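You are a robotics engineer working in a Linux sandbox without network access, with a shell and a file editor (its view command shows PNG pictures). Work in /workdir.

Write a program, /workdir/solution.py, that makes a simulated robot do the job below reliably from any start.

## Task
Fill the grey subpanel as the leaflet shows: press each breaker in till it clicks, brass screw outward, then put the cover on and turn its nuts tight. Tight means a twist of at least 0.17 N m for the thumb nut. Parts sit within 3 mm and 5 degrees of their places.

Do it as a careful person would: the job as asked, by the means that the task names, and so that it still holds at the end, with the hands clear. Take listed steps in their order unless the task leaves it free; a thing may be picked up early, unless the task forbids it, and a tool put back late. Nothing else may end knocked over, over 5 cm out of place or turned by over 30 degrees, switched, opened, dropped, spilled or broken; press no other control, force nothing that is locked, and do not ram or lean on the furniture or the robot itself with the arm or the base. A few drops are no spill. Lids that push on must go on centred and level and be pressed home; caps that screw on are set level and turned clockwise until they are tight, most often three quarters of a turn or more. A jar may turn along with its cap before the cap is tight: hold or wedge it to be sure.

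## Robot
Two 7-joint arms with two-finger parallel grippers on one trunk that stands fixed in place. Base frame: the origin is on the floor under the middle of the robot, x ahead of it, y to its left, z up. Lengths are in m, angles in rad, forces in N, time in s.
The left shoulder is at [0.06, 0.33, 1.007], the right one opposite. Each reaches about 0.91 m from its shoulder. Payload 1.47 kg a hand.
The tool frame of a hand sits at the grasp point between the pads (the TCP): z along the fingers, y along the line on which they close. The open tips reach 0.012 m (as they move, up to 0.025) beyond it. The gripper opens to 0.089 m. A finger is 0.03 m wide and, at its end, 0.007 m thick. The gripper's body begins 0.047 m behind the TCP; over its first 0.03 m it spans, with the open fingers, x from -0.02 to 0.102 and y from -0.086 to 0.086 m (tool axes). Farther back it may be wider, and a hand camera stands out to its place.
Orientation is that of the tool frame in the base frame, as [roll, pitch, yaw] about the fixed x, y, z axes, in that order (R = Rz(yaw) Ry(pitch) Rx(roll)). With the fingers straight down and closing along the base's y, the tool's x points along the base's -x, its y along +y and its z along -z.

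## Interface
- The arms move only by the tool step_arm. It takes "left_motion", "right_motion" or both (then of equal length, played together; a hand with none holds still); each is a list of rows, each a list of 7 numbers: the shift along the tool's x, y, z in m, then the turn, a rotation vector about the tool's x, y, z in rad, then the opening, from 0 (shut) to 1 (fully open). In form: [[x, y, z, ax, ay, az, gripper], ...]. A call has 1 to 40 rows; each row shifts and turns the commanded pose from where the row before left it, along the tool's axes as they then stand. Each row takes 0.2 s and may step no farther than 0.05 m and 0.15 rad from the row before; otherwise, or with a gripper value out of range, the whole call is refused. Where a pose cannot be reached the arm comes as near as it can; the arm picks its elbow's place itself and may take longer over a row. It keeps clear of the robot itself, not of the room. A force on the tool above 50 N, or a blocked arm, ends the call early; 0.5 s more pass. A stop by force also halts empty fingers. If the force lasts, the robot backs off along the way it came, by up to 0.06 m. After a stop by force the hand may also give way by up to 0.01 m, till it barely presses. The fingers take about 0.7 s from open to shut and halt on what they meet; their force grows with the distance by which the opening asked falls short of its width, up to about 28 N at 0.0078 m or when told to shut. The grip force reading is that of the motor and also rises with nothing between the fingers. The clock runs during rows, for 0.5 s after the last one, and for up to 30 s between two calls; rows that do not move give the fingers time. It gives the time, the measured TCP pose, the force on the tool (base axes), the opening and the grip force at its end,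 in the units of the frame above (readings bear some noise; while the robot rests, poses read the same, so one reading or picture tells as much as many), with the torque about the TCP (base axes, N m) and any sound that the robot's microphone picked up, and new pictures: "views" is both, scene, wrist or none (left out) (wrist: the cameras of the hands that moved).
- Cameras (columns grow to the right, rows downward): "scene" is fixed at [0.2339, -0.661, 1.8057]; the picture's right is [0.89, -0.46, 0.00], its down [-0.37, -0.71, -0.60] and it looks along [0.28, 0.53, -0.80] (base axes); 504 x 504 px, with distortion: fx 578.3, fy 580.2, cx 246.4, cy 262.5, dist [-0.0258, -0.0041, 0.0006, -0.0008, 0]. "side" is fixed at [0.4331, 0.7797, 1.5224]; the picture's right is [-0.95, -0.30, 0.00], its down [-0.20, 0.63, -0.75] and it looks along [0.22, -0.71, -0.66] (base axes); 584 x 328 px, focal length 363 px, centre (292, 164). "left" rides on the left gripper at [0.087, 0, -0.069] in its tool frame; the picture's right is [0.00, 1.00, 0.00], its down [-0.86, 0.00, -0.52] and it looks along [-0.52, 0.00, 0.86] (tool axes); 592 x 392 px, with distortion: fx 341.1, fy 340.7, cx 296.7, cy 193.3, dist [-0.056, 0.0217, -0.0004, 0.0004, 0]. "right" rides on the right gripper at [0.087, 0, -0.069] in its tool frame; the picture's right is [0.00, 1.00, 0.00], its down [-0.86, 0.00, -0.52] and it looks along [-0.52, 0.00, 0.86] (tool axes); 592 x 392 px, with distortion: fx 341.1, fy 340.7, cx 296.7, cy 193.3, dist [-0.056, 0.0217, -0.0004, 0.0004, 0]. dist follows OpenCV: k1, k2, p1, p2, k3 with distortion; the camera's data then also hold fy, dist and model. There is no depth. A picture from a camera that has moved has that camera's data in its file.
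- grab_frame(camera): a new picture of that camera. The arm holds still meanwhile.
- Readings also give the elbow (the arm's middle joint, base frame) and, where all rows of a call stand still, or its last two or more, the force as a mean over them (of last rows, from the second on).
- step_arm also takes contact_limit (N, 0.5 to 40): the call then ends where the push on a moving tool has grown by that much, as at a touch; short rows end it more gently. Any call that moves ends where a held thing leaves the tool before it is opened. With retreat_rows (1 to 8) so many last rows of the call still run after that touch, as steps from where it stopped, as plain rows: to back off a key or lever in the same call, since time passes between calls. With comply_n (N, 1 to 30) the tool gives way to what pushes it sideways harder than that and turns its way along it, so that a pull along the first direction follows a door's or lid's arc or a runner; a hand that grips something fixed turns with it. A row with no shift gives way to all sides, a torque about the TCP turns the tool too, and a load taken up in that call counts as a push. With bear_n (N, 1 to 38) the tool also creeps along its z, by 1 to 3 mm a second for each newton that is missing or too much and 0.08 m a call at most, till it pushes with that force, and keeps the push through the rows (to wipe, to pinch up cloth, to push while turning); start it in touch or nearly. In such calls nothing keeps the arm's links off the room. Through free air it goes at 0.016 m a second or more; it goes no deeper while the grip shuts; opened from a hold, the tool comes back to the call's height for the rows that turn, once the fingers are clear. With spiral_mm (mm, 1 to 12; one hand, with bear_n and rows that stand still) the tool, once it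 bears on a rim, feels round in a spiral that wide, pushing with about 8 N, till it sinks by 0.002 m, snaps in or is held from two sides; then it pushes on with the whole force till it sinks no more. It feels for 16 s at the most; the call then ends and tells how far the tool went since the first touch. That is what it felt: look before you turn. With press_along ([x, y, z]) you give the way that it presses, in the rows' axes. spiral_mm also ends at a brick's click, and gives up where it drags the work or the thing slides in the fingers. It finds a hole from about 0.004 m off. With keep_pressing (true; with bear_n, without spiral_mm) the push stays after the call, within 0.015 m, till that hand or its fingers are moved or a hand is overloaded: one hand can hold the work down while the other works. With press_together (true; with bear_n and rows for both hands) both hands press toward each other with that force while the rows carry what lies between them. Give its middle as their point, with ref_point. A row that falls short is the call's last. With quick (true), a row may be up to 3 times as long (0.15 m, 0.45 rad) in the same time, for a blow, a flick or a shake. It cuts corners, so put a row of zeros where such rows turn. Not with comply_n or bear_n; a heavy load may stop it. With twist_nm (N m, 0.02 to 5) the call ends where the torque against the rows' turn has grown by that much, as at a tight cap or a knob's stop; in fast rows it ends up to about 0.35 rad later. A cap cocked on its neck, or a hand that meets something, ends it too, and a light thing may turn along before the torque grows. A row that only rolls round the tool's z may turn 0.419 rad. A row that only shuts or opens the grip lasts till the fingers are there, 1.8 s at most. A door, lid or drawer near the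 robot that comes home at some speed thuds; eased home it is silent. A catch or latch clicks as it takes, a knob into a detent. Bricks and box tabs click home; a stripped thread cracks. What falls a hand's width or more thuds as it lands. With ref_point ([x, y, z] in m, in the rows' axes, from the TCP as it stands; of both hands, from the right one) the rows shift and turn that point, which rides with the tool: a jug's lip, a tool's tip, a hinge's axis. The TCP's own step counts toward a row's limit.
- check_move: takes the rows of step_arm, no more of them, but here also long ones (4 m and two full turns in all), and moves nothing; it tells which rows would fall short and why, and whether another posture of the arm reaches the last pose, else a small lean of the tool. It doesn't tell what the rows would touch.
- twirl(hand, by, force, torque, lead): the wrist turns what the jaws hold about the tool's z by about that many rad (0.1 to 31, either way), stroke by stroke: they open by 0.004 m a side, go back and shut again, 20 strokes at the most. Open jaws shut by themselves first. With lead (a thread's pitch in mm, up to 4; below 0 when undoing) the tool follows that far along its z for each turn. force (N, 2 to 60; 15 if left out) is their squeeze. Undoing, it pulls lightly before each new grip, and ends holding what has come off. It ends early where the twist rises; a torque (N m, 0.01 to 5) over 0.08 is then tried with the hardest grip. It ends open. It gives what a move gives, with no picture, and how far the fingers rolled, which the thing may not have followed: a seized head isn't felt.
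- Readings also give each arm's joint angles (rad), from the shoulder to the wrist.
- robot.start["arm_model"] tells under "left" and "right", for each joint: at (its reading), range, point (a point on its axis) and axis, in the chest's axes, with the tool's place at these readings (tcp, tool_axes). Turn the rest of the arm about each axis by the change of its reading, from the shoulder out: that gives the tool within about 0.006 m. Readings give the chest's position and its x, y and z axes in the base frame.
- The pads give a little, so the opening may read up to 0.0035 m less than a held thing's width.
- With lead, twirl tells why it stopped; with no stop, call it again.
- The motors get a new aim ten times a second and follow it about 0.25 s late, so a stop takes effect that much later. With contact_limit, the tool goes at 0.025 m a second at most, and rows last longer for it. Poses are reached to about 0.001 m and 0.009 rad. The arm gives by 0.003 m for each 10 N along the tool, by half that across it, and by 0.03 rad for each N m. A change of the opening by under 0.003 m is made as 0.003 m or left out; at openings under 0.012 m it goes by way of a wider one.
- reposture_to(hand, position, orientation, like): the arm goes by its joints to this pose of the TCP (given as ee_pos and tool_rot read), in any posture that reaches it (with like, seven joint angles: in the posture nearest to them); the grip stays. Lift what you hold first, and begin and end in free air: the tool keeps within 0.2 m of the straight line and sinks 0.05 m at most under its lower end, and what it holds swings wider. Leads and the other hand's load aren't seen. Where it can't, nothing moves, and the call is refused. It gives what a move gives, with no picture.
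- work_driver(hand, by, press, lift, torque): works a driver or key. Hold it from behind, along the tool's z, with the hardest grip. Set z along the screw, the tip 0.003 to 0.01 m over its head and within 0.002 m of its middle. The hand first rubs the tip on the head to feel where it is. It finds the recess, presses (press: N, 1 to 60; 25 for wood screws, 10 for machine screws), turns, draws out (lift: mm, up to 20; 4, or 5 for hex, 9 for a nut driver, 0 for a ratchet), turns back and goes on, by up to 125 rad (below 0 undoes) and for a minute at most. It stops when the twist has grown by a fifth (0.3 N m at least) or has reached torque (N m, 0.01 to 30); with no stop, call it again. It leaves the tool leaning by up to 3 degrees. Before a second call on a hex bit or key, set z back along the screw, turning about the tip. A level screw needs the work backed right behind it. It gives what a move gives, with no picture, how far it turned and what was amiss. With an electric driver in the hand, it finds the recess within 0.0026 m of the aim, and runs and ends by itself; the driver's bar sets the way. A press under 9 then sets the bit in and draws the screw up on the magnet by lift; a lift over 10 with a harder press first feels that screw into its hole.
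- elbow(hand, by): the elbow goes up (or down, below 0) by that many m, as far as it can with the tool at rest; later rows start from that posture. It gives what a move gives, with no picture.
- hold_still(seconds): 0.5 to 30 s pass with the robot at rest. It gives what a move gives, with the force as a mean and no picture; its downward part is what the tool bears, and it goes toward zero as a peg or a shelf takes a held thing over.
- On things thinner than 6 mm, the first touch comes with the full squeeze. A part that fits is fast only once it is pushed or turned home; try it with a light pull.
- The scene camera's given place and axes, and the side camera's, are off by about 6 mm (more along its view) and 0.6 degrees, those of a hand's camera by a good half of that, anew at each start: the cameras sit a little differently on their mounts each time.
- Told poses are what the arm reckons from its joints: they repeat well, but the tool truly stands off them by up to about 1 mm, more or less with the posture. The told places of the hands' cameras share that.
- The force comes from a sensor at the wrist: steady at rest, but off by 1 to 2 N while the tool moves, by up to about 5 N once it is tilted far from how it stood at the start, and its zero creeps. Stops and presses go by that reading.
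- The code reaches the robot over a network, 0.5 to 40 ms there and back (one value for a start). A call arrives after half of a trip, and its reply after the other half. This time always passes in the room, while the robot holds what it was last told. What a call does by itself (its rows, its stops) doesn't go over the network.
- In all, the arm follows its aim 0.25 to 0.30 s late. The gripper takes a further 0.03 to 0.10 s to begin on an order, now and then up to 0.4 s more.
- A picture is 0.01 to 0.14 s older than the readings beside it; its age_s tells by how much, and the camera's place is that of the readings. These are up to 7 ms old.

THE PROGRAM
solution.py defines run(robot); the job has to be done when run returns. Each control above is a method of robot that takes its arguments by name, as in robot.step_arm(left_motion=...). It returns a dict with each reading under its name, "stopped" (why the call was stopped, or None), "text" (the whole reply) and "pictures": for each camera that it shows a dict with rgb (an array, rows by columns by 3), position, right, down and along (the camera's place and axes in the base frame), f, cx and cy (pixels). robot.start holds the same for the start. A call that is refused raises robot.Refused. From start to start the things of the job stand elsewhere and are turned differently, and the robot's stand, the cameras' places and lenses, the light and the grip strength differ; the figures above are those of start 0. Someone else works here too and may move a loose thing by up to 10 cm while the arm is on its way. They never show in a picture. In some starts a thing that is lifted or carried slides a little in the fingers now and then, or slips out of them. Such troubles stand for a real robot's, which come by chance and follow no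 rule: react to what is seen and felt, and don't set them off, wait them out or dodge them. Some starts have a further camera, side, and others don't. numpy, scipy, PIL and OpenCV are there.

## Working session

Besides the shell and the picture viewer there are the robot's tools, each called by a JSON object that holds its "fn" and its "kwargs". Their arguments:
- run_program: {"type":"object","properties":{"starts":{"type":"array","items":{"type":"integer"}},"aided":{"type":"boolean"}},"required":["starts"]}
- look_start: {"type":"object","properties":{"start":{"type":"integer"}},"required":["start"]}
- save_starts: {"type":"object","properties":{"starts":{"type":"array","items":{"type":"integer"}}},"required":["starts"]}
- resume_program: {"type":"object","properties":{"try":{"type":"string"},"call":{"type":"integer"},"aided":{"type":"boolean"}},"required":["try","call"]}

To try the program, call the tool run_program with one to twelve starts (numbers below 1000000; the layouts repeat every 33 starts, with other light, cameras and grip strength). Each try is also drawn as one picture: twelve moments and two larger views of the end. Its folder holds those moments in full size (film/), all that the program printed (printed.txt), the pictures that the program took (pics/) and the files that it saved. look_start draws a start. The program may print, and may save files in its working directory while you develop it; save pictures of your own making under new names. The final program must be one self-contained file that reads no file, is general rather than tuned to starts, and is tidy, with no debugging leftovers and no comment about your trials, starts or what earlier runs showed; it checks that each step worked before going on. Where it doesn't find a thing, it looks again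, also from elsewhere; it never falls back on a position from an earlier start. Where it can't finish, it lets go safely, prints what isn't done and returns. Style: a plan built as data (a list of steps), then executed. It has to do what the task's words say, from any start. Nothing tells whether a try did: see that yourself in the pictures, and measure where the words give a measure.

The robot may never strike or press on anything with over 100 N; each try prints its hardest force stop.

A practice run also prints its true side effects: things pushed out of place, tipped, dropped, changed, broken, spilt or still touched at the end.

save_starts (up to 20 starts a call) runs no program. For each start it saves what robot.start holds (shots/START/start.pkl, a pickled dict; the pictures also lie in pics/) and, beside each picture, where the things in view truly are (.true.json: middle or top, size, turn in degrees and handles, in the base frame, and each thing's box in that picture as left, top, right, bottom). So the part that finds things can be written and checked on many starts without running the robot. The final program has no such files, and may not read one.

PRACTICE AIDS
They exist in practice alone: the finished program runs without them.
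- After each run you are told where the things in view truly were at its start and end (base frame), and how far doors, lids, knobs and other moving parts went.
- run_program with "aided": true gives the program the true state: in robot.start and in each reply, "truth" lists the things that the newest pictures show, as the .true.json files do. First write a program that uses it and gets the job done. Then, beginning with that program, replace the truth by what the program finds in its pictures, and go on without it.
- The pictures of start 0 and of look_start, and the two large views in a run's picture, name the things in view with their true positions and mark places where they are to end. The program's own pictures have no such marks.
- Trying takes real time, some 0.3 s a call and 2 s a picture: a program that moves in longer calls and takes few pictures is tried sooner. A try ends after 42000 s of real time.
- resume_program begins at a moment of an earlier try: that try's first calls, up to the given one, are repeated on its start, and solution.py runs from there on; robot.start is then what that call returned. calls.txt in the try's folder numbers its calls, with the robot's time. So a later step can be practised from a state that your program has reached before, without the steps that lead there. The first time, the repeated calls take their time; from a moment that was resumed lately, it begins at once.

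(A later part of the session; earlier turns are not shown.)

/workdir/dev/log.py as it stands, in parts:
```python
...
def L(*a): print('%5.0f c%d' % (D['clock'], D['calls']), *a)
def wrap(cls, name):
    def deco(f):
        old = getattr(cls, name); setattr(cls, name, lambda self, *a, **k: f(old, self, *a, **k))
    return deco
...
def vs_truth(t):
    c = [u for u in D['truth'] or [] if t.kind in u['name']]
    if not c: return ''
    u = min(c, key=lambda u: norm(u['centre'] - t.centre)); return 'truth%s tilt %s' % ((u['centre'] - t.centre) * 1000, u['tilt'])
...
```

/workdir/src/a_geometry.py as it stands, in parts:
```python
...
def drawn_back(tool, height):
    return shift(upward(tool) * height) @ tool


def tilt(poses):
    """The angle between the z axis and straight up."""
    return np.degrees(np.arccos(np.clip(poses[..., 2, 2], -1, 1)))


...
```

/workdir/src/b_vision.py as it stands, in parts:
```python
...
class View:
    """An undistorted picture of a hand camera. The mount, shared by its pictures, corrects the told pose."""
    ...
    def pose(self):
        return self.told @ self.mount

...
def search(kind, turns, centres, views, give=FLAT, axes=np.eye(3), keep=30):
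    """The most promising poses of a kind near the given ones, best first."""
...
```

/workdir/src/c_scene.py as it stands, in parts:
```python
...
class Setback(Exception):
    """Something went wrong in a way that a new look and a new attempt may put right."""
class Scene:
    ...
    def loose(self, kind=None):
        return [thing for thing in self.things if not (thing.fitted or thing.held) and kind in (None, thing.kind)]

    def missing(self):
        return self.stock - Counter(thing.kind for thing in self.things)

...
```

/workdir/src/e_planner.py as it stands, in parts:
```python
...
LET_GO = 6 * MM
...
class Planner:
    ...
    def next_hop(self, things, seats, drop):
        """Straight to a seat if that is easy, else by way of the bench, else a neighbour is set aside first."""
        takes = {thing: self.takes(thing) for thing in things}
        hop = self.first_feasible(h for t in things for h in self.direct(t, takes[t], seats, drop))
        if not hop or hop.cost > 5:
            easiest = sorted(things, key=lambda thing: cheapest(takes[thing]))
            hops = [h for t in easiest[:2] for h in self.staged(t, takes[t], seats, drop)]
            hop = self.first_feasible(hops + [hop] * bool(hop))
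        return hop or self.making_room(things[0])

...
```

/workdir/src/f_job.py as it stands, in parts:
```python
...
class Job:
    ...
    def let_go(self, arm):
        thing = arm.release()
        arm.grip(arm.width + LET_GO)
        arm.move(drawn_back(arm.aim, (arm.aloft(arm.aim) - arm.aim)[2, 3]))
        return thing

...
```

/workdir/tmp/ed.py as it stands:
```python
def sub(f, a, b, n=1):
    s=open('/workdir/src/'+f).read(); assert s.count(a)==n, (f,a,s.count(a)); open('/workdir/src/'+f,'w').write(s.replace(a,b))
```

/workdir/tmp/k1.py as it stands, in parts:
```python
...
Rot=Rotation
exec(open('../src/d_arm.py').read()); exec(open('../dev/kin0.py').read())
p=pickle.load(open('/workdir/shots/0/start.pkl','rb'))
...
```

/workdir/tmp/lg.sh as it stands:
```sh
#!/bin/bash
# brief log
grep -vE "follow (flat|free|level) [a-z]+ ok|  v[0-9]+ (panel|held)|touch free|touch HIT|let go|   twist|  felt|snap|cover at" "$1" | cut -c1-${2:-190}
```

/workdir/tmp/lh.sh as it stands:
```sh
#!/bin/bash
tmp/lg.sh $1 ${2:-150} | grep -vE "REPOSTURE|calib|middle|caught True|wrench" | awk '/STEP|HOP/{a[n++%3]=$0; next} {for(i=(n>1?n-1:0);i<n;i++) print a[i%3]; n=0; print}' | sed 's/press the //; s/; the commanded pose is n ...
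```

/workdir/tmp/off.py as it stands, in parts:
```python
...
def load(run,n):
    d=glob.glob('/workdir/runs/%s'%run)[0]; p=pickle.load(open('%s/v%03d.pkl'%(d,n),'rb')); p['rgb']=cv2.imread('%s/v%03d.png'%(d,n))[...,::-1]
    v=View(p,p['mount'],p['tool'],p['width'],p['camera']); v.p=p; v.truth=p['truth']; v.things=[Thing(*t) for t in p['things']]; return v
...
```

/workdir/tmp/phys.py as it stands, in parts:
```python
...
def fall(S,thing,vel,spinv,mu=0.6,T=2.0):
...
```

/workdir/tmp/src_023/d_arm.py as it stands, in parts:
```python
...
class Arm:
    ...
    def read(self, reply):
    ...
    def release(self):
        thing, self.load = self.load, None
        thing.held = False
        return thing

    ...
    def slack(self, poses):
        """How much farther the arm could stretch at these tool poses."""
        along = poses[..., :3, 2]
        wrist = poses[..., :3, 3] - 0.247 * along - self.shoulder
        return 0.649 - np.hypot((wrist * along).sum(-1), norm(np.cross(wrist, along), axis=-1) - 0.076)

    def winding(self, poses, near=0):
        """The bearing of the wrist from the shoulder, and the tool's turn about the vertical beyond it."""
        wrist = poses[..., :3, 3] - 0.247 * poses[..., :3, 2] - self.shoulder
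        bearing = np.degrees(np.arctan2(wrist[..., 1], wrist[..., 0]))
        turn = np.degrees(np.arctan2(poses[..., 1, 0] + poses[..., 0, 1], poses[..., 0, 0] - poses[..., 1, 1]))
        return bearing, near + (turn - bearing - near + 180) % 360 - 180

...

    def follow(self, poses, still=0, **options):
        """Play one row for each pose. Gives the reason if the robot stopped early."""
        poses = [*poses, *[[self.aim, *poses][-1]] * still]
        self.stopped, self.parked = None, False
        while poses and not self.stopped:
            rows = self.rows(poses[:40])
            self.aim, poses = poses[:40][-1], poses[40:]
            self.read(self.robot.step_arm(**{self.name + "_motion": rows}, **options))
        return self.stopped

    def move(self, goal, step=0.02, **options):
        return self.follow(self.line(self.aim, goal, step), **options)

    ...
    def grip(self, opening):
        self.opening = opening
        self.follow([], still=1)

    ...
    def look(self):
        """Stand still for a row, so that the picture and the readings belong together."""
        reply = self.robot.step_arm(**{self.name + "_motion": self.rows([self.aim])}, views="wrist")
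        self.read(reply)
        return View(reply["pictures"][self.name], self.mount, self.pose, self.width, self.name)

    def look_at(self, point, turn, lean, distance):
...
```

```bash
cd /workdir; ls runs/023_start201 | grep -v "^v[0-9]" | head -40; cat runs/023_start201/printed.txt | tail; tmp/lh.sh runs/023_start201/log.txt | head -120
```

```text
calls.txt
film
film.png
log.txt
pics
printed.txt
solution.py
state0.pkl
state1055.pkl
state1217.pkl
state125.pkl
state1484.pkl
state182.pkl
state232.pkl
state284.pkl
state329.pkl
state367.pkl
state40.pkl
state425.pkl
state462.pkl
state500.pkl
state812.pkl
state857.pkl
state86.pkl
state894.pkl
state920.pkl
undone 0
  601 c369  HOP blue [ 568.6 -305.2  775.7] tilt 0 right stage [564. 140.] tilt 0 c6.1 w25/34 lean 25>25 wind -7>62 slack 323>96
  626 c380   v71 SLID blue [-0.7  0.5 -2.3 -2.  -0.1  0. ] e0.92 c0.98 s0.22 tilt 2.1 truth[ 0.5  0.6 -0.6] tilt 2
  801 c501  HOP blue [ 736.6 -194.   775.8] tilt 0 right final c1.7 w25/34 lean 25>25 wind -27>-23 slack 124>163
  826 c518   v95 follow free blue FAILED [0. 0. 0. 0. 0. 0.] e0.31 c0.21 s0.37 seat[-0.   0.   0.1 -0.   0.   0. ] truth[  0.  -13.3  -1.3] tilt 28
  826 c518   forget blue [ 675.  -109.7  787.3] truth[  0.  -13.3  -1.3] tilt 28
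blue breaker into slot 8 of the near row: the blue does not sit on its seat
  826 c518  RECOVER 1 v95
  849 c526   v98 found blue [ 673.9 -123.   786.6] tilt 27 trust 0.87/0.7 truth[ 1.1  0.  -0.6] tilt 28 real 1395
  849 c526   forget blue [ 673.9 -123.   786.6] truth[ 1.1  0.  -0.6] tilt 28
  897 c534   v101 found blue [ 673.7 -123.1  786.4] tilt 27 trust 0.87/0.7 truth[ 1.3  0.1 -0.4] tilt 28 real 1464
  897 c534  recovered; missing {}
  897 c536  HOP blue [ 673.7 -123.1  786.4] tilt 27 right final c6.8 w40/49 lean 32>5 wind 84>72 slack 113>74
  965 c567   v106 SLID blue [  0.1  25.7 -10.8   1.6   0.    0.2] e0.93 c0.90 s0.24 tilt 1.5 truth[-0.1 -0.3  0.2] tilt 0
  974 c577   forget blue [ 673.3 -138.5  779.2] truth[ 0.7  0.5 -0.2] tilt 0
blue breaker into slot 8 of the near row: the blue does not sit on its seat
  974 c577  RECOVER 2 v107
 1047 c602  recovered; missing {'blue': 1}
blue breaker into slot 8 of the near row: no blue is to be seen
 1047 c602  RECOVER 3 v118
 1160 c628   v129 found blue [ 674.1 -139.2  784.1] tilt 0 trust 0.60/0.6 truth[-0.1  1.2 -5.1] tilt 0 real 1911
 1160 c628   forget blue [ 674.1 -139.2  784.1] truth[-0.1  1.2 -5.1] tilt 0
 1213 c637  recovered; missing {'blue': 1}
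blue breaker into slot 8 of the near row: no blue is to be seen
 1213 c637  RECOVER 4 v132
 1317 c662   v143 found blue [ 673.4 -139.7  785.2] tilt 0 trust 0.61/0.6 truth[ 0.6  1.7 -6.2] tilt 0 real 2156
 1317 c662   forget blue [ 673.4 -139.7  785.2] truth[ 0.6  1.7 -6.2] tilt 0
 1367 c671  recovered; missing {'blue': 1}
blue breaker into slot 8 of the near row: no blue is to be seen
 1367 c671  RECOVER 5 v146
 1474 c696  recovered; missing {'blue': 1}
blue breaker into slot 8 of the near row: no blue is to be seen
 1474 c696  RECOVER 6 v157
 1583 c722  recovered; missing {'blue': 1}
blue breaker into slot 8 of the near row: no blue is to be seen
 1583 c722  RECOVER 7 v168
 1689 c748  recovered; missing {'blue': 1}
blue breaker into slot 8 of the near row: no blue is to be seen
 1689 c748  RECOVER 8 v179
 1797 c774   v190 found blue [ 674.1 -138.9  785.4] tilt 0 trust 0.60/0.6 truth[-0.1  0.9 -6.4] tilt 0 real 2908
 1797 c774   forget blue [ 674.1 -138.9  785.4] truth[-0.1  0.9 -6.4] tilt 0
 1850 c783   v193 found blue [ 673.2 -137.8  783.9] tilt 0 trust 0.60/0.6 truth[ 0.8 -0.2 -4.9] tilt 0 real 2981
 1850 c783  recovered; missing {}
 1850 c784  HOP blue [ 673.2 -137.8  783.9] tilt 0 right final c4.6 w25/34 lean 20>20 wind -18>-22 slack 157>145
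 1893 c792   v195 SLID blue [-1.  -0.5 -3.5 -0.3 -0.6 -0.8] e0.80 c0.86 s0.30 tilt 0.8 truth[ 1.3  1.3 -0. ] tilt 1
 2318 c1060  HOP nut [548.1   7.7 746.7] tilt 0 left final c0.6 w22/36 lean 25>25 wind 11>15 slack 239>220
 2334 c1070    !  stopped in row 4 (left hand): the held thing left the tool
turn nut 2 tight: the nut slipped from the fingers
 2334 c1070  RECOVER 1 v227
 2335 c1071   forget nut [556.2  15.2 846.4] truth[ 18.8 -47.2 -99.4] tilt 180
 2358 c1079   v230 found nut [576.2 -31.6 747. ] tilt 180 trust 0.69/0.6 truth[-1.2 -0.4 -0. ] tilt 180 real 3692
 2358 c1079   forget nut [576.2 -31.6 747. ] truth[-1.2 -0.4 -0. ] tilt 180
 2389 c1087   v233 found nut [576.1 -31.4 746.7] tilt 180 trust 0.71/0.6 truth[-1.1 -0.6  0.3] tilt 180 real 3726
 2389 c1087  recovered; missing {}
 2625 c1222  HOP nut [ 579.3 -137.4  746.8] tilt 0 right final c0.6 w22/36 lean 25>25 wind -7>-11 slack 271>51
 2648 c1235   v244 SLID nut [-3.8 -0.6 -6.4 -0.9  9.7 -0. ] e1.00 c0.91 s0.16 tilt 9.8 truth[-230.6  109.   -75.5] tilt 180
 2660 c1245   caught False [0.9, 0.6, 0.6]
 2668 c1251   caught False [0.7, 0.8, 0.7]
 2677 c1258   caught False [0.6, 0.8, 0.4]
 2686 c1265   caught False [0.7, 0.6, 0.9]
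 2700 c1278   caught False [0.6, 0.7, 0.5]
 2714 c1291   caught False [0.8, 0.6, 0.9]
 2726 c1303   caught False [1.2, 0.6, 1.1]
 2739 c1315   caught False [0.7, 0.9, 1.0]
 2753 c1328   caught False [0.8, 0.8, 1.2]
 2767 c1341   caught False [1.0, 0.7, 1.0]
 2777 c1350   caught False [1.2, 0.7, 1.2]
 3022 c1503  HOP nut [ 551.6 -154.5  747.3] tilt 180 right stage [ 547.  -234.6] tilt 90 c35.1 w22/36 lean 55>35 wind 90>-24 slack 240>80
 3047 c1513   v264 SLID nut [ 7.6 -2.9  0.8 -0.9 -2.5 -0. ] e0.96 c0.83 s0.31 tilt 92.6 truth[-7.   2.8 -1. ] tilt 90
 3058 c1520  HOP nut [ 530.7 -232.   750.7] tilt 90 right stage [ 576.1 -268.1] tilt 55 c15.5 w22/36 lean 41>9 wind -34>-6 slack 358>223
 3089 c1536   forget nut [ 583.9 -268.9  749.8] truth[-1.9 -0.1 -2.8] tilt 0
turn nut 4 tight: the nut did not stay where it was put
 3089 c1536  RECOVER 1 v268
 3106 c1544   v271 found nut [ 581.7 -269.7  747.4] tilt 0 trust 0.98/0.6 truth[ 0.3  0.7 -0.4] tilt 0 real 4709
 3106 c1544   forget nut [ 581.7 -269.7  747.4] truth[ 0.3  0.7 -0.4] tilt 0
 3130 c1552   v274 found nut [ 581.5 -269.7  747.6] tilt 0 trust 0.90/0.6 truth[ 0.5  0.7 -0.6] tilt 0 real 4735
 3130 c1552  recovered; missing {}
 3145 c1556  HOP nut [ 581.5 -269.7  747.6] tilt 0 left final c4.7 w22/36 lean 35>35 wind -42>15 slack 36>73
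 3443 c1765 END [] 0 drift [0.3 0.5 1.4] real 5185 cpu 1023 rss 436
```

```bash
cd /workdir; cat tmp/st.py; python tmp/st.py 023 | head -80; cat tmp/p1.py
```

```text
import re,glob,collections,sys
R=collections.defaultdict(list)
for f in sorted(sum([glob.glob('runs/%s_*/log.txt'%a) for a in sys.argv[1:]],[])):
    step=None; 
    for l in open(f):
        m=re.search(r'STEP press the (\w+) breaker into slot (\d) of the (\w+)',l)
        if m: step=m.groups()
        elif 'STEP' in l: step=None
        if not step: continue
        if 'HOP' in l: fin='final' in l; w=re.search(r' w(\d+)',l).group(1); hits=0; lean=re.search(r'lean \d+>(\d+)',l).group(1); arm='L' if 'left' in l else 'R'
        if 'touch HIT' in l and 'seat' in l: hits+=1
        if 'let go' in l and fin:
            v=[float(x) for x in re.search(r'seat ?\[([^]]*)\]',l).group(1).split()]; R[step].append('%s%s/%s h%.0f n%d'%(arm,w,lean,v[2],hits))
        if 'does not sit' in l: R[step][-1]+='!!'
for k,v in R.items(): print(*k,'|',' | '.join(v))
main 1 near | L50/25 h1 n1 | L50/25 h0 n1 | L50/25 h0 n1 | L50/25 h0 n4 | L50/25 h1 n1 | L50/25 h1 n1
double 3 far | L50/25 h0 n1 | L50/20 h0 n1 | L50/25 h0 n1 | L50/25 h0 n1 | L50/25 h0 n1 | L50/25 h0 n1
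double 7 far | R50/30 h0 n1 | R50/30 h0 n1 | R50/25 h0 n1 | R50/30 h0 n1 | R50/25 h0 n1 | L50/35 h0 n1
red 2 far | L25/25 h25 n0 | L25/25 h24 n0 | L25/25 h26 n0 | R25/25 h26 n0 | L25/25 h26 n0 | R25/25 h26 n0
red 6 far | R25/25 h27 n0!! | R25/25 h27 n0 | R25/20 h25 n0 | R25/25 h25 n0 | R25/25 h26 n0 | R25/20 h27 n0
red 4 near | R25/25 h-4 n1 | R25/25 h0 n1 | R25/25 h0 n1 | R25/25 h-0 n1 | R25/25 h-0 n1 | R25/25 h0 n1
red 3 near | R25/30 h10 n0 | R25/25 h30 n0 | R25/25 h23 n0 | R25/30 h27 n0 | R25/30 h26 n0
blue 1 far | L25/25 h26 n0 | L25/25 h24 n0 | L25/25 h27 n0 | L25/25 h27 n0 | L25/20 h26 n0
blue 7 near | R25/25 h0 n1 | R25/25 h0 n1 | R25/25 h0 n2 | R25/25 h-0 n2 | R25/25 h0 n1
blue 5 near | R25/30 h29 n0!! | R40/30 h0 n1 | R25/25 h29 n0 | R25/25 h25 n0 | R25/25 h28 n0 | R25/30 h28 n0
blue 8 near | R25/30 h28 n0 | R25/25 h32 n0!! | R40/5 h-6 n1!! | R25/20 h11 n0 | R25/30 h22 n0 | R25/25 h31 n0 | R25/30 h28 n0
white 5 far | R25/20 h24 n0 | R25/25 h26 n0 | R25/25 h25 n0 | R25/25 h25 n0 | R25/20 h25 n0
white 6 near | R25/25 h33 n0 | R25/30 h29 n0 | R25/30 h29 n0 | R25/30 h28 n0
import sys,pickle,time
sys.path.insert(0,'/workdir'); from solution import *
np.set_printoptions(precision=2,suppress=True,linewidth=170)
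class R:
    start=pickle.load(open('/workdir/shots/0/start.pkl','rb')); Refused=RuntimeError
    def check_move(s,**k): return {}
Arm.get_ready=lambda a:None
for s in map(int,sys.argv[1:]):
    J=Job(R()); S=J.scene; S.things=[Thing(*t) for t in pickle.load(open(f'/workdir/tmp/things{s}.pkl','rb'))]; S.panel=S.things[0]; S.panel.fitted=True; J.planner.note_worktop(); S.furnish(); out=[]
    for st in PLAN[2:]:
        for i in range(5):
            t0=time.time(); turns=range(0,360,15) if st.kind=="nut" else [0]
            h=J.planner.next_hop(S.loose(st.kind),[J.seat(st)@spin(Z,a) for a in turns],FITS[st.kind].drop); T=h.thing.pose@h.grasp['hold']; G=h.goal@h.grasp['hold']
            out.append('%s %s %s c%.1f w%.0f/%.0f lean%.0f wind%.0f>%.0f slack%.0f>%.0f %.0fs'%(h.thing.kind,h.arm.name[0],'F' if h.final else 'stage%s'%h.goal[:2,3],h.cost,h.grasp['width']*1e3,h.grasp['opening']*1e3,180-tilt(T),h.arm.winding(T)[1],h.arm.winding(G)[1],h.arm.slack(T)*1e3,h.arm.slack(G)*1e3,time.time()-t0))
            h.thing.pose=h.goal
            if h.final: h.thing.fitted=True; break
        if st.kind in POLES:
            a,hold=J.planner.pressing(h.thing,J.handy(h.thing.centre)); G=h.goal@hold; out[-1]+=' press %s x%.0f lean%.0f wind%.0f'%(a.name[0],place(hold,[-.015,0,.025])[0]*1e3,180-tilt(G),a.winding(G)[1])
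        if st.kind=='nut':
            a,hold,sw=J.planner.strokes(h.thing,J.seat(st)); out[-1]+=' strokes %s lean%.0f %.0f..%.0f'%(a.name[0],180-tilt(hold),sw[0],sw[-1])
    print(s,len(out),'hops'); print('\n'.join(out if len(sys.argv)==2 else [o for o in out if 'stage' in o]))
```

```bash
cd /workdir; awk '$1>=897 && $1<=1050' runs/023_start201/log.txt | cut -c1-200; cat tmp/off.py
```

```text
  897 c534   v101 found blue [ 673.7 -123.1  786.4] tilt 27 trust 0.87/0.7 truth[ 1.3  0.1 -0.4] tilt 28 real 1464
  897 c534  recovered; missing {}
  897 c536  HOP blue [ 673.7 -123.1  786.4] tilt 27 right final c6.8 w40/49 lean 32>5 wind 84>72 slack 113>74
  932 c538   v102 follow flat blue ok [ 0.3 -0.2  0.2  0.   0.   0. ] e0.94 c0.52 s0.43 seat[  0.2  -2.5   3.3 -27.2   1.1  -0.3] truth[ 0.9  0.4 -0.6] tilt 28
  936 c541   touch free [-0.   0.7  0. ] F [-1.2 -0.4  0.2]  q [-19  45  36  92  10  45 -90]
  944 c548   v103 held blue [-0.5  0.1 -0.1  0.   0.  -0.1] e0.97 c0.67 s0.33 tilt 0.3 truth[ 0.5  0.2 -0.6] tilt 1
  944 c548   v103 panel [-0.   0.2  0.2  0.1  0.1  0. ] e0.95
  950 c554   touch free [-0.1  0.2 -0. ] F [-0.4  0.2 -1. ] seat[ 0.  -0.5 54.  -0.3  0.  -0.1] q [  2  42  24  75 -12  65 -65]
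  951 c555   v104 held blue [-0.3 -0.2  0.2 -0.1  0.2 -0.1] e0.99 c0.59 s0.31 tilt 0.2 truth[ 0.4  0.1 -1.2] tilt 1
  951 c555   v104 panel [-0.1  0.1  0.4  0.1  0.   0. ] e0.89
  955 c557   touch free [-0.2 -0.1  0.9] F [-0.4  0.  -1.1] seat[ 0.2  0.5 14.9  0.2  0.  -0.1] q [  2  44  23  78 -13  59 -64]
  956 c558   v105 held blue [ 0.1  0.2 -0.2  0.1  0.  -0. ] e0.97 c0.64 s0.21 tilt 0.2 truth[ 1.  -0.2 -0.5] tilt 0
  956 c558   v105 panel [ 0.   0.3  0.3  0.1 -0.   0.1] e0.85
  963 c565   touch HIT [-0.2  0.  10.5] F [-0.5 -0.1  0.4] seat[ 0.4  0.2  4.5  0.1 -0.2 -0.3] q [  2  45  23  78 -14  58 -64]
  965 c567   v106 SLID blue [  0.1  25.7 -10.8   1.6   0.    0.2] e0.93 c0.90 s0.24 tilt 1.5 truth[-0.1 -0.3  0.2] tilt 0
  965 c567   v106 panel [ 0.2  0.3  0.3  0.1 -0.   0.1] e0.89
  972 c574   touch free [ 0.1  0.3 -0. ] F [-0.2  0.2 -1.1] seat[-0.2 -0.1 -6.1  0.1  0.1 -0.1] q [  1  43  23  80 -14  58 -65]
  972 c574   let go seat [-0.2 -0.1 -6.1  0.1  0.1 -0.1] F [-0.2  0.2 -1.1]
  974 c577   v107 panel [0.1 0.1 0.4 0.1 0.  0. ] e0.86
  974 c577   v107 follow free blue ok [ -2.  -28.9  -8.1  -0.4   0.4   2.1] e0.97 c0.76 s0.44  truth[ 0.7  0.5 -0.2] tilt 0
  974 c577   forget blue [ 673.3 -138.5  779.2] truth[ 0.7  0.5 -0.2] tilt 0
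  974 c577  RECOVER 2 v107
  987 c583    REPOSTURE None right [-43. -17.  27. 124.   8.  71. -20.] > [ 15. -17. -25. 124.  -7.  72.  -7.]
  991 c585   v110 follow flat nut ok [-1.6 -0.6  0.  -0.  -0.  31.8] e0.99 c0.93 s0.42  truth[ 1.4 -0.6  0.5] tilt 0
 1047 c602   v118 follow flat nut ok [ 1.1  0.5 -0.3 -0.   0.  22.7] e0.82 c0.73 s1.11  truth[ 0.3 -1.1  0.8] tilt 0
 1047 c602  recovered; missing {'blue': 1}
 1047 c602  RECOVER 3 v118
import sys,pickle,glob,time
exec(open('/workdir/src/a_geometry.py').read()+open('/workdir/src/b_vision.py').read()+open('/workdir/src/c_scene.py').read())
np.set_printoptions(precision=2,suppress=True,linewidth=170)
def mk(f,mount,w=FULLY_OPEN):
    p=pickle.load(open(f,'rb')); v=View(p,mount,p['tool'],p.get('width',w),f.split('/')[-1][0]); v.truth=p.get('truth'); return v
def draw(v,things,s=2,others=()):
    im=cv2.resize(v.rgb.astype(np.uint8),None,fx=s,fy=s,interpolation=cv2.INTER_CUBIC)
    for t in things:
        m=v.match(t,[o for o in others if o is not t],2.5)
        if not len(m[0]): continue
        P,miss,_=v.misfit(t.pose,m)
        for u,ok in zip(v.project(P),(m[3]>0)&(abs(miss)<1.2)): cv2.circle(im,tuple(((u+.5)*s-.5).round().astype(int)),1+(s>2),(255,0,255) if ok else (0,255,255),-1)
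    return im
def sheet(ims,cols,name='a.png'):
    ims=list(ims)
    while len(ims)%cols: ims.append(ims[0]*0)
    cv2.imwrite('/workdir/tmp/'+name,np.vstack([np.hstack(ims[r:r+cols]) for r in range(0,len(ims),cols)])[...,::-1])
def load(run,n):
    d=glob.glob('/workdir/runs/%s'%run)[0]; p=pickle.load(open('%s/v%03d.pkl'%(d,n),'rb')); p['rgb']=cv2.imread('%s/v%03d.png'%(d,n))[...,::-1]
    v=View(p,p['mount'],p['tool'],p['width'],p['camera']); v.p=p; v.truth=p['truth']; v.things=[Thing(*t) for t in p['things']]; return v
def crop(v,im,point,half,s):
    u=((v.project(np.array(point))+.5)*s).astype(int); h=half*s; im=np.pad(im,((h,h),(h,h),(0,0))); u=u.clip(0,v.size*s); return im[u[1]:u[1]+2*h,u[0]:u[0]+2*h]
```

```bash
cd /workdir; cat > tmp/st2.py <<'EOF'
import re,glob,collections,sys
for f in sorted(sum([glob.glob('runs/%s_*/log.txt'%a) for a in sys.argv[1:]],[])):
    step=None; lg=None
    for l in open(f):
        m=re.search(r'STEP press the (\w+) breaker into slot (\d) of the (\w+)',l)
        if m: step=m.groups()
        elif 'STEP' in l: step=None
        if not step: continue
        if 'HOP' in l: fin='final' in l; hop=l.split('] ')[-1].strip()
        if 'held' in l or 'SLID' in l: tr=l.split('truth')[-1].strip()
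        if 'let go' in l and fin: lg=l.split('seat')[1].strip()
        if 'follow free' in l and lg:
            h=float(lg.strip('[').split()[2].strip(']'))
            if h>8: print(f[5:17],*step,lg,'| held',tr,'|',('FAILED ' if 'FAILED' in l else '')+l.split(' s0.')[1][3:].strip())
            lg=None
EOF
python tmp/st2.py 023 | sort -k2,4 | cut -c1-220
```

```text
023_start200 blue 1 far [ 0.   0.1 26.4 -0.1 -0.1  0. ] F [-0.6  0.6 -1.2] | held [ 0.1  0.6 -0. ] tilt 0 | seat[ 0.1 -1.8  0.1 -1.2 -0.   0.4] truth[0.2 0.5 0.1] tilt 0
023_start201 blue 1 far [ 0.4  0.2 24.5 -0.1 -0.2  0.5] F [-0.3 -0.9 -0.1] | held [-0.9 -1.5 -0.2] tilt 0 | seat[ 0.4 -0.6  0.8 -0.4  0.1 -0.3] truth[-0.7 -2.1  0. ] tilt 0
023_start203 blue 1 far [-0.  -0.3 27.2 -0.2 -0.1 -0.1] F [ 0.1  0.2 -0.9] | held [-0.3  1.8  0.1] tilt 1 | seat[ 0.   0.3  0.5  0.6  0.1 -0.3] truth[ 0.3  1.  -0.7] tilt 0
023_start204 blue 1 far [ 0.   0.1 26.6 -0.   0.2  0.1] F [ 0.   0.1 -1.2] | held [0.6 0.4 0.2] tilt 0 | seat[ 0.1 -2.4  0.5 -2.2  0.3  0.4] truth[ 0.3  1.2 -0.2] tilt 0
023_start205 blue 1 far [-0.   0.1 25.5  0.4  0.1  0.1] F [-0.5  0.2 -0.7] | held [ 0.1 -0.   0.4] tilt 0 | seat[ 0.1  0.2  0.   0.2  0.1 -0.3] truth[ 0.4 -0.1 -0.1] tilt 0
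023_start200 blue 5 near [ 0.9  0.3 29.   0.5  0.1 -0. ] F [ 1.6 -0.2 -0.7] | held [-0.5 -0.4  0.8] tilt 0 | seat[ 1.5  0.1  6.  -4.1 -5.1  0.8] truth[-0.3 -0.3  0.7] tilt 7
023_start201 blue 5 near [ 0.  -0.  29.1 -0.1  0.2 -0.1] F [-0.8 -0.9 -0.5] | held [ 0.2  0.1 -0.4] tilt 0 | seat[ 0.5  0.2 -0.3  0.2  0.   0.1] truth[ 0.5  0.3 -0. ] tilt 0
023_start203 blue 5 near [ 0.1 -0.  24.9 -0.   0.1 -0.3] F [-1.4 -0.5 -1. ] | held [ 0.1 -0.6  0.2] tilt 1 | seat[ 0.5  0.5 -0.1  0.4 -0.3 -0.1] truth[ 0.8 -0.2 -0.1] tilt 0
023_start204 blue 5 near [ 0.2  0.1 28.1  0.2 -0.  -0.1] F [ 0.3  0.8 -0.3] | held [-0.4 -1.1 -0.6] tilt 0 | seat[ 0.3  0.2  0.1  0.1 -0.  -0.1] truth[-1.1 -0.8 -0.4] tilt 0
023_start205 blue 5 near [ 0.2  0.6 28.4  0.3 -0.2  0.1] F [-0.4  0.3 -1. ] | held [-0.6 -0.7 -2. ] tilt 0 | seat[-0.   0.   0.9  0.1  0.1 -0.1] truth[-1.2 -0.  -1.8] tilt 0
023_start200 blue 8 near [ 0.2 -0.3 28.4  0.  -0.2 -0. ] F [ 1.5  0.5 -0.7] | held [0.  0.5 0.6] tilt 0 | seat[ 0.1 -0.1  0.4  0.1  0.  -0.5] truth[0.4 0.6 0.5] tilt 0
023_start201 blue 8 near [ 0.  -0.3 11.2 -0.   0.   0.1] F [-0.7 -0.8 -0.5] | held [ 0.5  1.  -0.9] tilt 1 | seat[ 0.7  0.  -0.4  0.5 -0.2 -0.2] truth[0.6 0.3 0.1] tilt 0
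023_start201 blue 8 near [-0.2 -0.2 32.4 -0.   0.1  0.2] F [-1.1 -1.1 -0.5] | held [ 0.9  0.6 -0.8] tilt 0 | FAILED seat[-0.   0.   0.1 -0.   0.   0. ] truth[  0.  -13.3  -1.3] tilt 28
023_start203 blue 8 near [ 0.1  0.5 21.7 -0.  -0.1  0.2] F [-1.5 -0.3 -0.6] | held [ 0.1 -0.8 -0.7] tilt 0 | seat[ 2.7  0.9 -2.4  0.9 -1.7 -0.2] truth[2.  0.2 2.4] tilt 0
023_start204 blue 8 near [ 0.9 -0.3 30.6 -0.4 -0.4  0.1] F [ 0.3  0.9 -0.5] | held [-0.7 -1.1 -0.3] tilt 0 | seat[ 1.1  0.8 -0.6  0.7 -0.5 -0.1] truth[-0.6 -0.3  0.1] tilt 0
023_start205 blue 8 near [ 0.  -0.2 28.3  0.2  0.2 -0.3] F [ 0.1  0.6 -0.8] | held [-1.  0. -2.] tilt 1 | seat[ 0.3  0.4  0.3  0.7  0.  -0.1] truth[-1.2  0.3 -1.4] tilt 0
023_start200 red 2 far [ 0.  -0.1 25.1 -0.2 -0.2  0.4] F [-0.1  0.7 -1.7] | held [ 0.6 -0.2  0.5] tilt 0 | seat[ 0.4 -0.1 -0.1 -0.1 -0.2 -0. ] truth[0.9 0.3 0.4] tilt 0
023_start201 red 2 far [ 0.   0.1 24.5  0.3 -0.1  0.1] F [ 0.   0.3 -0.7] | held [-0.3 -0.8 -0. ] tilt 0 | seat[ 0.  -1.4  0.3 -1.2  0.3 -0. ] truth[-0.6 -0.5  0.7] tilt 0
023_start203 red 2 far [-0.1 -0.1 26.1 -0.1 -0.2  0.2] F [ 0.1 -0.2 -1.1] | held [-0.6  1.9 -1. ] tilt 0 | seat[ 0.1 -1.3  0.4 -1.   0.1  0.4] truth[ 0.4  2.1 -0.3] tilt 0
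023_start204 red 2 far [ 0.9 -0.2 25.6  0.1 -0.4 -0. ] F [ 0.8 -0.4 -0.8] | held [-1.1 -1.  -0.7] tilt 0 | seat[ 0.2 -1.2  0.1 -0.8 -0.2 -0.1] truth[-1.1 -0.6 -0.1] tilt 0
023_start205 red 2 far [-0.4 -0.2 26.5 -0.2  0.2  0.2] F [ 0.1  0.5 -1. ] | held [-0.4 -0.  -1.3] tilt 0 | seat[ 0.1 -0.2 -0.   0.2 -0.1 -0.1] truth[-0.4 -0.1 -0.4] tilt 0
023_start206 red 2 far [ 0.2  0.1 25.7  0.3 -0.4 -0.1] F [ 0.8 -0.2 -1.7] | held [0.7 0.7 0.2] tilt 0 | seat[-0.7 -0.1 -0.6 -0.1  0.7 -0.3] truth[1.1 0.3 0.9] tilt 0
023_start200 red 3 near [ 0.2 -0.3 10.5  0.  -0.3  0. ] F [ 1.1 -0.2 -0.6] | held [-0.4  0.3  0.9] tilt 0 | seat[ 0.1 -0.4  0.5 -0.2  0.   0.1] truth[-0.6  0.2  0.9] tilt 0
023_start201 red 3 near [ 0.4 -0.  30.   0.2 -0.2  0. ] F [-0.6 -0.8 -0.4] | held [ 0.6  0.2 -0.8] tilt 0 | seat[ 0.6 -0.1 -0.4 -0.1  0.  -0. ] truth[0.5 0.5 0.3] tilt 0
023_start203 red 3 near [-0.3  0.  23.1  0.1 -0.  -0. ] F [-1.3 -0.4 -0.9] | held [-0.  -0.3 -0.7] tilt 0 | seat[ 1.3  0.1 -0.5  0.3 -0.5 -0.1] truth[ 0.1 -0.4  0.5] tilt 0
023_start204 red 3 near [-0.1  0.2 27.2  0.2  0.2 -0.1] F [ 0.4  0.  -1. ] | held [ 1.1 -1.2  0.4] tilt 0 | seat[ 0.1  1.4  1.   1.1  0.1 -0.5] truth[-1.3 -0.1 -1.1] tilt 0
023_start205 red 3 near [ 0.6  0.6 26.1  0.3  0.  -0.1] F [-0.2  0.1 -0.7] | held [-1.5 -0.2 -2.2] tilt 0 | seat[-0.1  2.3  1.3  2.3  0.  -0.5] truth[-0.4  1.  -2.1] tilt 0
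023_start200 red 6 far [-0.4 -0.1 26.7  0.1  0.1  0.2] F [ 1.6 -0.2 -0.6] | held [-0.  -0.2  1.2] tilt 0 | seat[ 0.1  2.8  0.2  3.8 -0.1  0.5] truth[-0.7 -0.9  1.5] tilt 0
023_start201 red 6 far [ 0.1  0.  27.   0.  -0.3 -0. ] F [-1.  -1.  -0.5] | held [ 0.4  0.7 -0.6] tilt 1 | seat[ 0.2  0.5 -0.   0.7 -0.2 -0.1] truth[ 0.4 -0.2 -0. ] tilt 0
023_start203 red 6 far [-0.2  0.1 25.3  0.1 -0.1 -0. ] F [-1.1 -0.2 -0.4] | held [-0.3  0.1 -0.1] tilt 0 | seat[ 0.4 -0.4  0.2 -0.1 -0.1  0. ] truth[ 0.2 -0.8 -0.1] tilt 0
023_start204 red 6 far [-0.  -0.1 25.4 -0.2  0.1 -0. ] F [ 0.4 -0.5 -1. ] | held [-0.9 -1.1 -0.5] tilt 0 | seat[ 0.   1.6  0.1  1.3 -0.2 -0.4] truth[-1.  -1.2 -0. ] tilt 0
023_start205 red 6 far [ 0.3  0.2 26.3 -0.1 -0.2  0.1] F [-0.5 -0.1 -1.6] | held [-1.   0.1 -0.8] tilt 0 | seat[-0.3 -1.3 -0.4 -1.   0.1  0.1] truth[-0.9  0.  -0.2] tilt 0
023_start206 red 6 far [-0.3  0.2 26.9  0.2 -0.  -0.1] F [ 0.4 -0.4 -1.6] | held [-0.1  0.3 -0.7] tilt 0 | seat[-0.3  0.4 -0.4  0.3  0.3 -0.5] truth[1.1 0.8 0.3] tilt 0
023_start200 white 5 far [-0.3 -0.1 24.5 -0.1  0.  -0.2] F [ 0.7  0.  -1. ] | held [-0.4  0.1  0.6] tilt 0 | seat[ 0.1  0.3  0.   0.2 -0.   0. ] truth[0.4 0.2 1.6] tilt 0
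023_start201 white 5 far [ 0.2 -0.  25.7 -0.2  0.1  0. ] F [-0.8 -0.6 -0.1] | held [ 0.9  0.4 -0.7] tilt 0 | seat[-0.1  0.   0.1 -0.1  0.3  0. ] truth[ 1.4  0.5 -0.1] tilt 0
023_start203 white 5 far [-0.2 -0.3 24.8 -0.2  0.2  0.2] F [-1.4 -0.3 -0.7] | held [-0.1 -0.6 -0.1] tilt 0 | seat[-0.1  0.4  0.3  0.1  0.2 -0.1] truth[ 0.5 -1.  -0.3] tilt 0
023_start204 white 5 far [ 0.2 -0.2 25.4 -0.1  0.1 -0. ] F [ 0.9  0.2 -0.6] | held [-0.5 -1.4 -0. ] tilt 0 | seat[ 0.   0.1  0.2 -0.1  0.1 -0.3] truth[-1.3 -0.7 -0.1] tilt 0
023_start205 white 5 far [ 0.   0.3 25.4  0.4 -0.2 -0.2] F [ 0.   0.4 -0.6] | held [-1.  -0.1 -1.6] tilt 0 | seat[ 0.1 -0.   0.3  0.1 -0.  -0.1] truth[-1.5  0.3 -1.3] tilt 0
023_start201 white 6 near [-0.  -0.  32.6  0.1  0.1 -0. ] F [-0.8 -0.6 -0.2] | held [ 1.2  0.8 -1. ] tilt 0 | seat[ 0.6  0.2 -0.2  0.3 -0.1 -0. ] truth[ 0.5  1.  -0.3] tilt 0
023_start203 white 6 near [-0.1 -0.  28.8 -0.2 -0.   0.1] F [-1.7 -0.2 -0.5] | held [ 0.6 -1.  -0.8] tilt 0 | seat[ 0.7  0.3  0.1  0.3 -0.3 -0.1] truth[ 0.1  0.1 -0.2] tilt 0
023_start204 white 6 near [-0.2 -0.3 29.3 -0.1  0.  -0.1] F [ 0.5  0.7 -0.4] | held [-1.  -0.7 -0.7] tilt 0 | seat[ 0.6  0.4  0.3  0.2 -0.4 -0. ] truth[-0.1 -1.6 -0.7] tilt 0
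023_start205 white 6 near [-0.1 -0.2 27.6 -0.2  0.1 -0.1] F [-0.1  0.4 -0.9] | held [-0.7  0.2 -1.8] tilt 0 | seat[ 0.4 -0.   0.9 -0.1 -0.2  0.1] truth[-1.5 -0.4 -2. ] tilt 0
```

```bash
cd /workdir; python - <<'EOF'
import pickle,glob,collections,numpy as np
for d in sorted(glob.glob('runs/023_*')):
    R=collections.defaultdict(list)
    for f in sorted(glob.glob(d+'/v*.pkl')):
        p=pickle.load(open(f,'rb'))
        h=[t[0] for t in p['things'] if t[3]]
        if h: R[h[0]].append(round(p['width']*1000,1))
    print(d,{k:sorted(set(v)) for k,v in R.items()})
EOF
sed -n 60,100p runs/023_start204/calls.txt | cut -c1-200
```

```text
runs/023_start200 {'main': [50.1], 'double': [50.1, 50.4], 'red': [24.1, 24.9], 'blue': [24.9, 40.0], 'white': [24.9]}
runs/023_start201 {'main': [50.1], 'double': [50.1], 'red': [24.9], 'blue': [24.0, 24.9, 39.9], 'white': [24.9], 'cover': [12.0], 'nut': [21.3, 21.6, 21.9]}
runs/023_start203 {'main': [50.0], 'double': [50.0, 50.4], 'red': [24.8], 'blue': [24.8], 'white': [24.8], 'cover': [12.0], 'nut': [21.2, 21.6, 22.0]}
runs/023_start204 {'main': [50.0], 'double': [50.0, 50.5], 'red': [24.8], 'blue': [24.8], 'white': [24.8], 'cover': [12.0], 'nut': [21.5, 22.0]}
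runs/023_start205 {'main': [50.0], 'double': [50.0, 50.4], 'red': [24.8], 'blue': [24.8], 'white': [24.8], 'cover': [12.0], 'nut': [21.1, 21.6]}
runs/023_start206 {'main': [50.0], 'double': [50.0], 'red': [24.8], 'blue': [23.9, 24.8]}
60 154.8 s step_arm
61 155.7 s step_arm
62 156.5 s step_arm
63 157.3 s step_arm
64 158.0 s step_arm
65 158.8 s step_arm
66 159.6 s step_arm
67 160.8 s step_arm
68 161.6 s step_arm
69 162.3 s step_arm
70 163.9 s step_arm
71 164.7 s step_arm
72 165.4 s step_arm
73 166.2 s step_arm
74 167.0 s step_arm
75 168.1 s step_arm
76 168.9 s step_arm
77 169.7 s step_arm
78 171.3 s step_arm
79 172.1 s step_arm
80 173.2 s step_arm
81 174.0 s step_arm
82 174.8 s step_arm
83 176.6 s step_arm
84 178.1 s step_arm
85 179.4 s step_arm
86 180.6 s step_arm
87 181.3 s step_arm
88 183.8 s step_arm
89 184.6 s step_arm
90 185.9 s step_arm
91 186.7 s step_arm
92 187.6 s step_arm
93 189.3 s step_arm
94 190.0 s step_arm
95 190.8 s step_arm
96 191.6 s step_arm
97 192.3 s step_arm
98 193.7 s step_arm
99 195.2 s check_move
100 198.8 s check_move
```

```bash
cd /workdir; cat > tmp/e1.py <<'EOF'
exec(open('/workdir/tmp/ed.py').read())
sub('d_arm.py','''    def follow(self, poses, still=0, **options):
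        """Play one row for each pose. Gives the reason if the robot stopped early."""
        poses = [*poses, *[[self.aim, *poses][-1]] * still]
        self.stopped, self.parked = None, False
        while poses and not self.stopped:
            rows = self.rows(poses[:40])
            self.aim, poses = poses[:40][-1], poses[40:]
            self.read(self.robot.step_arm(**{self.name + "_motion": rows}, **options))
        return self.stopped
''','''    def step(self, poses, **options):
        try:
            reply = self.robot.step_arm(**{self.name + "_motion": self.rows(poses)}, **options)
        except self.robot.Refused as refusal:
            raise Setback(f"the {self.name} arm refused to move: {refusal}") from None
        self.aim = poses[-1]
        self.read(reply)
        return reply

    def follow(self, poses, still=0, **options):
        """Play one row for each pose. Gives the reason if the robot stopped early."""
        poses = [*poses, *[[self.aim, *poses][-1]] * still]
        self.stopped, self.parked = None, False
        while poses and not self.stopped:
            self.step(poses[:40], **options)
            poses = poses[40:]
        return self.stopped
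''')
sub('d_arm.py','''        reply = self.robot.step_arm(**{self.name + "_motion": self.rows([self.aim])}, views="wrist")
        self.read(reply)
        return View(reply["pictures"][self.name], self.mount, self.pose, self.width, self.name)
''','''        picture = self.step([self.aim], views="wrist")["pictures"][self.name]
        return View(picture, self.mount, self.pose, self.width, self.name)
''')
sub('f_job.py','''        thing = arm.release()
        arm.grip(arm.width + LET_GO)
        arm.move(drawn_back(''','''        """Open only a crack at first, so that the pads guide a thing that has some way to fall."""
        thing, width = arm.release(), arm.width
        for gap in (LET_GO / 4, LET_GO):
            arm.grip(width + gap)
        arm.move(drawn_back(''')
sub('e_planner.py','hop.cost > 5:','hop.cost > 6:')
EOF
python tmp/e1.py; cat >> dev/log.py <<'EOF'
@wrap(Planner, 'drag')
def _(old, p, t):
    a, tool, way = old(p, t); L(' DRAG', t.kind, t.centre * 1000, 'tilt %.0f' % tilt(t.pose), a.name, 'by', way * 1000, 'lean %.0f wind %.0f slack %.0f' % (180 - tilt(tool), a.winding(tool)[1], a.slack(tool) * 1e3), vs_truth(t)); return a, tool, way
@wrap(Job, 'find_parts')
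def _(old, j, step):
    try: old(j, step)
    finally: L(' parts', dict(j.scene.missing()), [(t.kind, vs_truth(t)) for t in j.scene.loose()][:0], 'level %.1f' % (j.scene.level * 1000))
EOF
python tmp/p1.py 203 | head -40; ./build.sh dev/log.py
```

```text
203 23 hops
main l F c1.3 w50/59 lean25 wind7>28 slack308>143 1s press l x-2 lean24 wind4
double l stage[0.62 0.21] c6.4 w50/59 lean25 wind20>113 slack300>120 6s
double l F c1.4 w50/59 lean25 wind-89>29 slack168>49 2s press l x-6 lean30 wind30
double l stage[0.6  0.17] c7.7 w50/59 lean25 wind14>-78 slack283>195 3s
double r F c2.2 w50/59 lean30 wind63>-23 slack56>108 1s press r x-6 lean30 wind-23
red r stage[ 0.71 -0.29] c6.4 w25/34 lean25 wind-21>-107 slack120>51 6s
red r F c2.5 w25/34 lean25 wind93>-33 slack80>30 3s press l x-6 lean30 wind27
red r stage[ 0.66 -0.29] c5.7 w25/34 lean25 wind-10>-99 slack286>115 5s
red r F c1.8 w25/34 lean20 wind99>-24 slack114>56 2s press r x-6 lean30 wind-26
red r F c0.7 w25/34 lean25 wind-24>-33 slack301>119 1s press r x-2 lean24 wind3
red r F c2.9 w25/34 lean35 wind31>-36 slack150>129 1s press l x-2 lean24 wind-4
blue r stage[ 0.68 -0.24] c7.3 w25/34 lean25 wind-3>-105 slack183>74 6s
blue r F c3.4 w25/34 lean30 wind97>-36 slack90>30 3s press l x-6 lean30 wind25
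blue r F c0.6 w25/34 lean25 wind-2>-26 slack299>156 2s press r x-2 lean24 wind-2
blue r F c2.0 w25/34 lean25 wind13>-31 slack70>136 1s press r x-2 lean24 wind5
blue r F c1.9 w25/34 lean30 wind16>-24 slack332>177 1s press r x-2 lean24 wind0
white r F c2.8 w25/34 lean20 wind-158>-26 slack107>46 1s press r x-6 lean30 wind-28
white r F c2.6 w25/34 lean35 wind4>-30 slack206>169 1s press r x-2 lean24 wind-4
cover l F c3.8 w12/32 lean25 wind-96>-70 slack10>24 0s
nut r F c0.6 w22/36 lean25 wind2>-5 slack236>235 6s strokes r lean10 120..-80
nut l F c0.6 w22/36 lean25 wind0>-3 slack223>221 5s strokes l lean10 76..-124
nut r F c0.6 w22/36 lean25 wind1>-5 slack268>53 3s strokes r lean37 73..-42
nut l F c0.6 w22/36 lean25 wind-35>-4 slack254>42 1s strokes l lean37 34..-71
```

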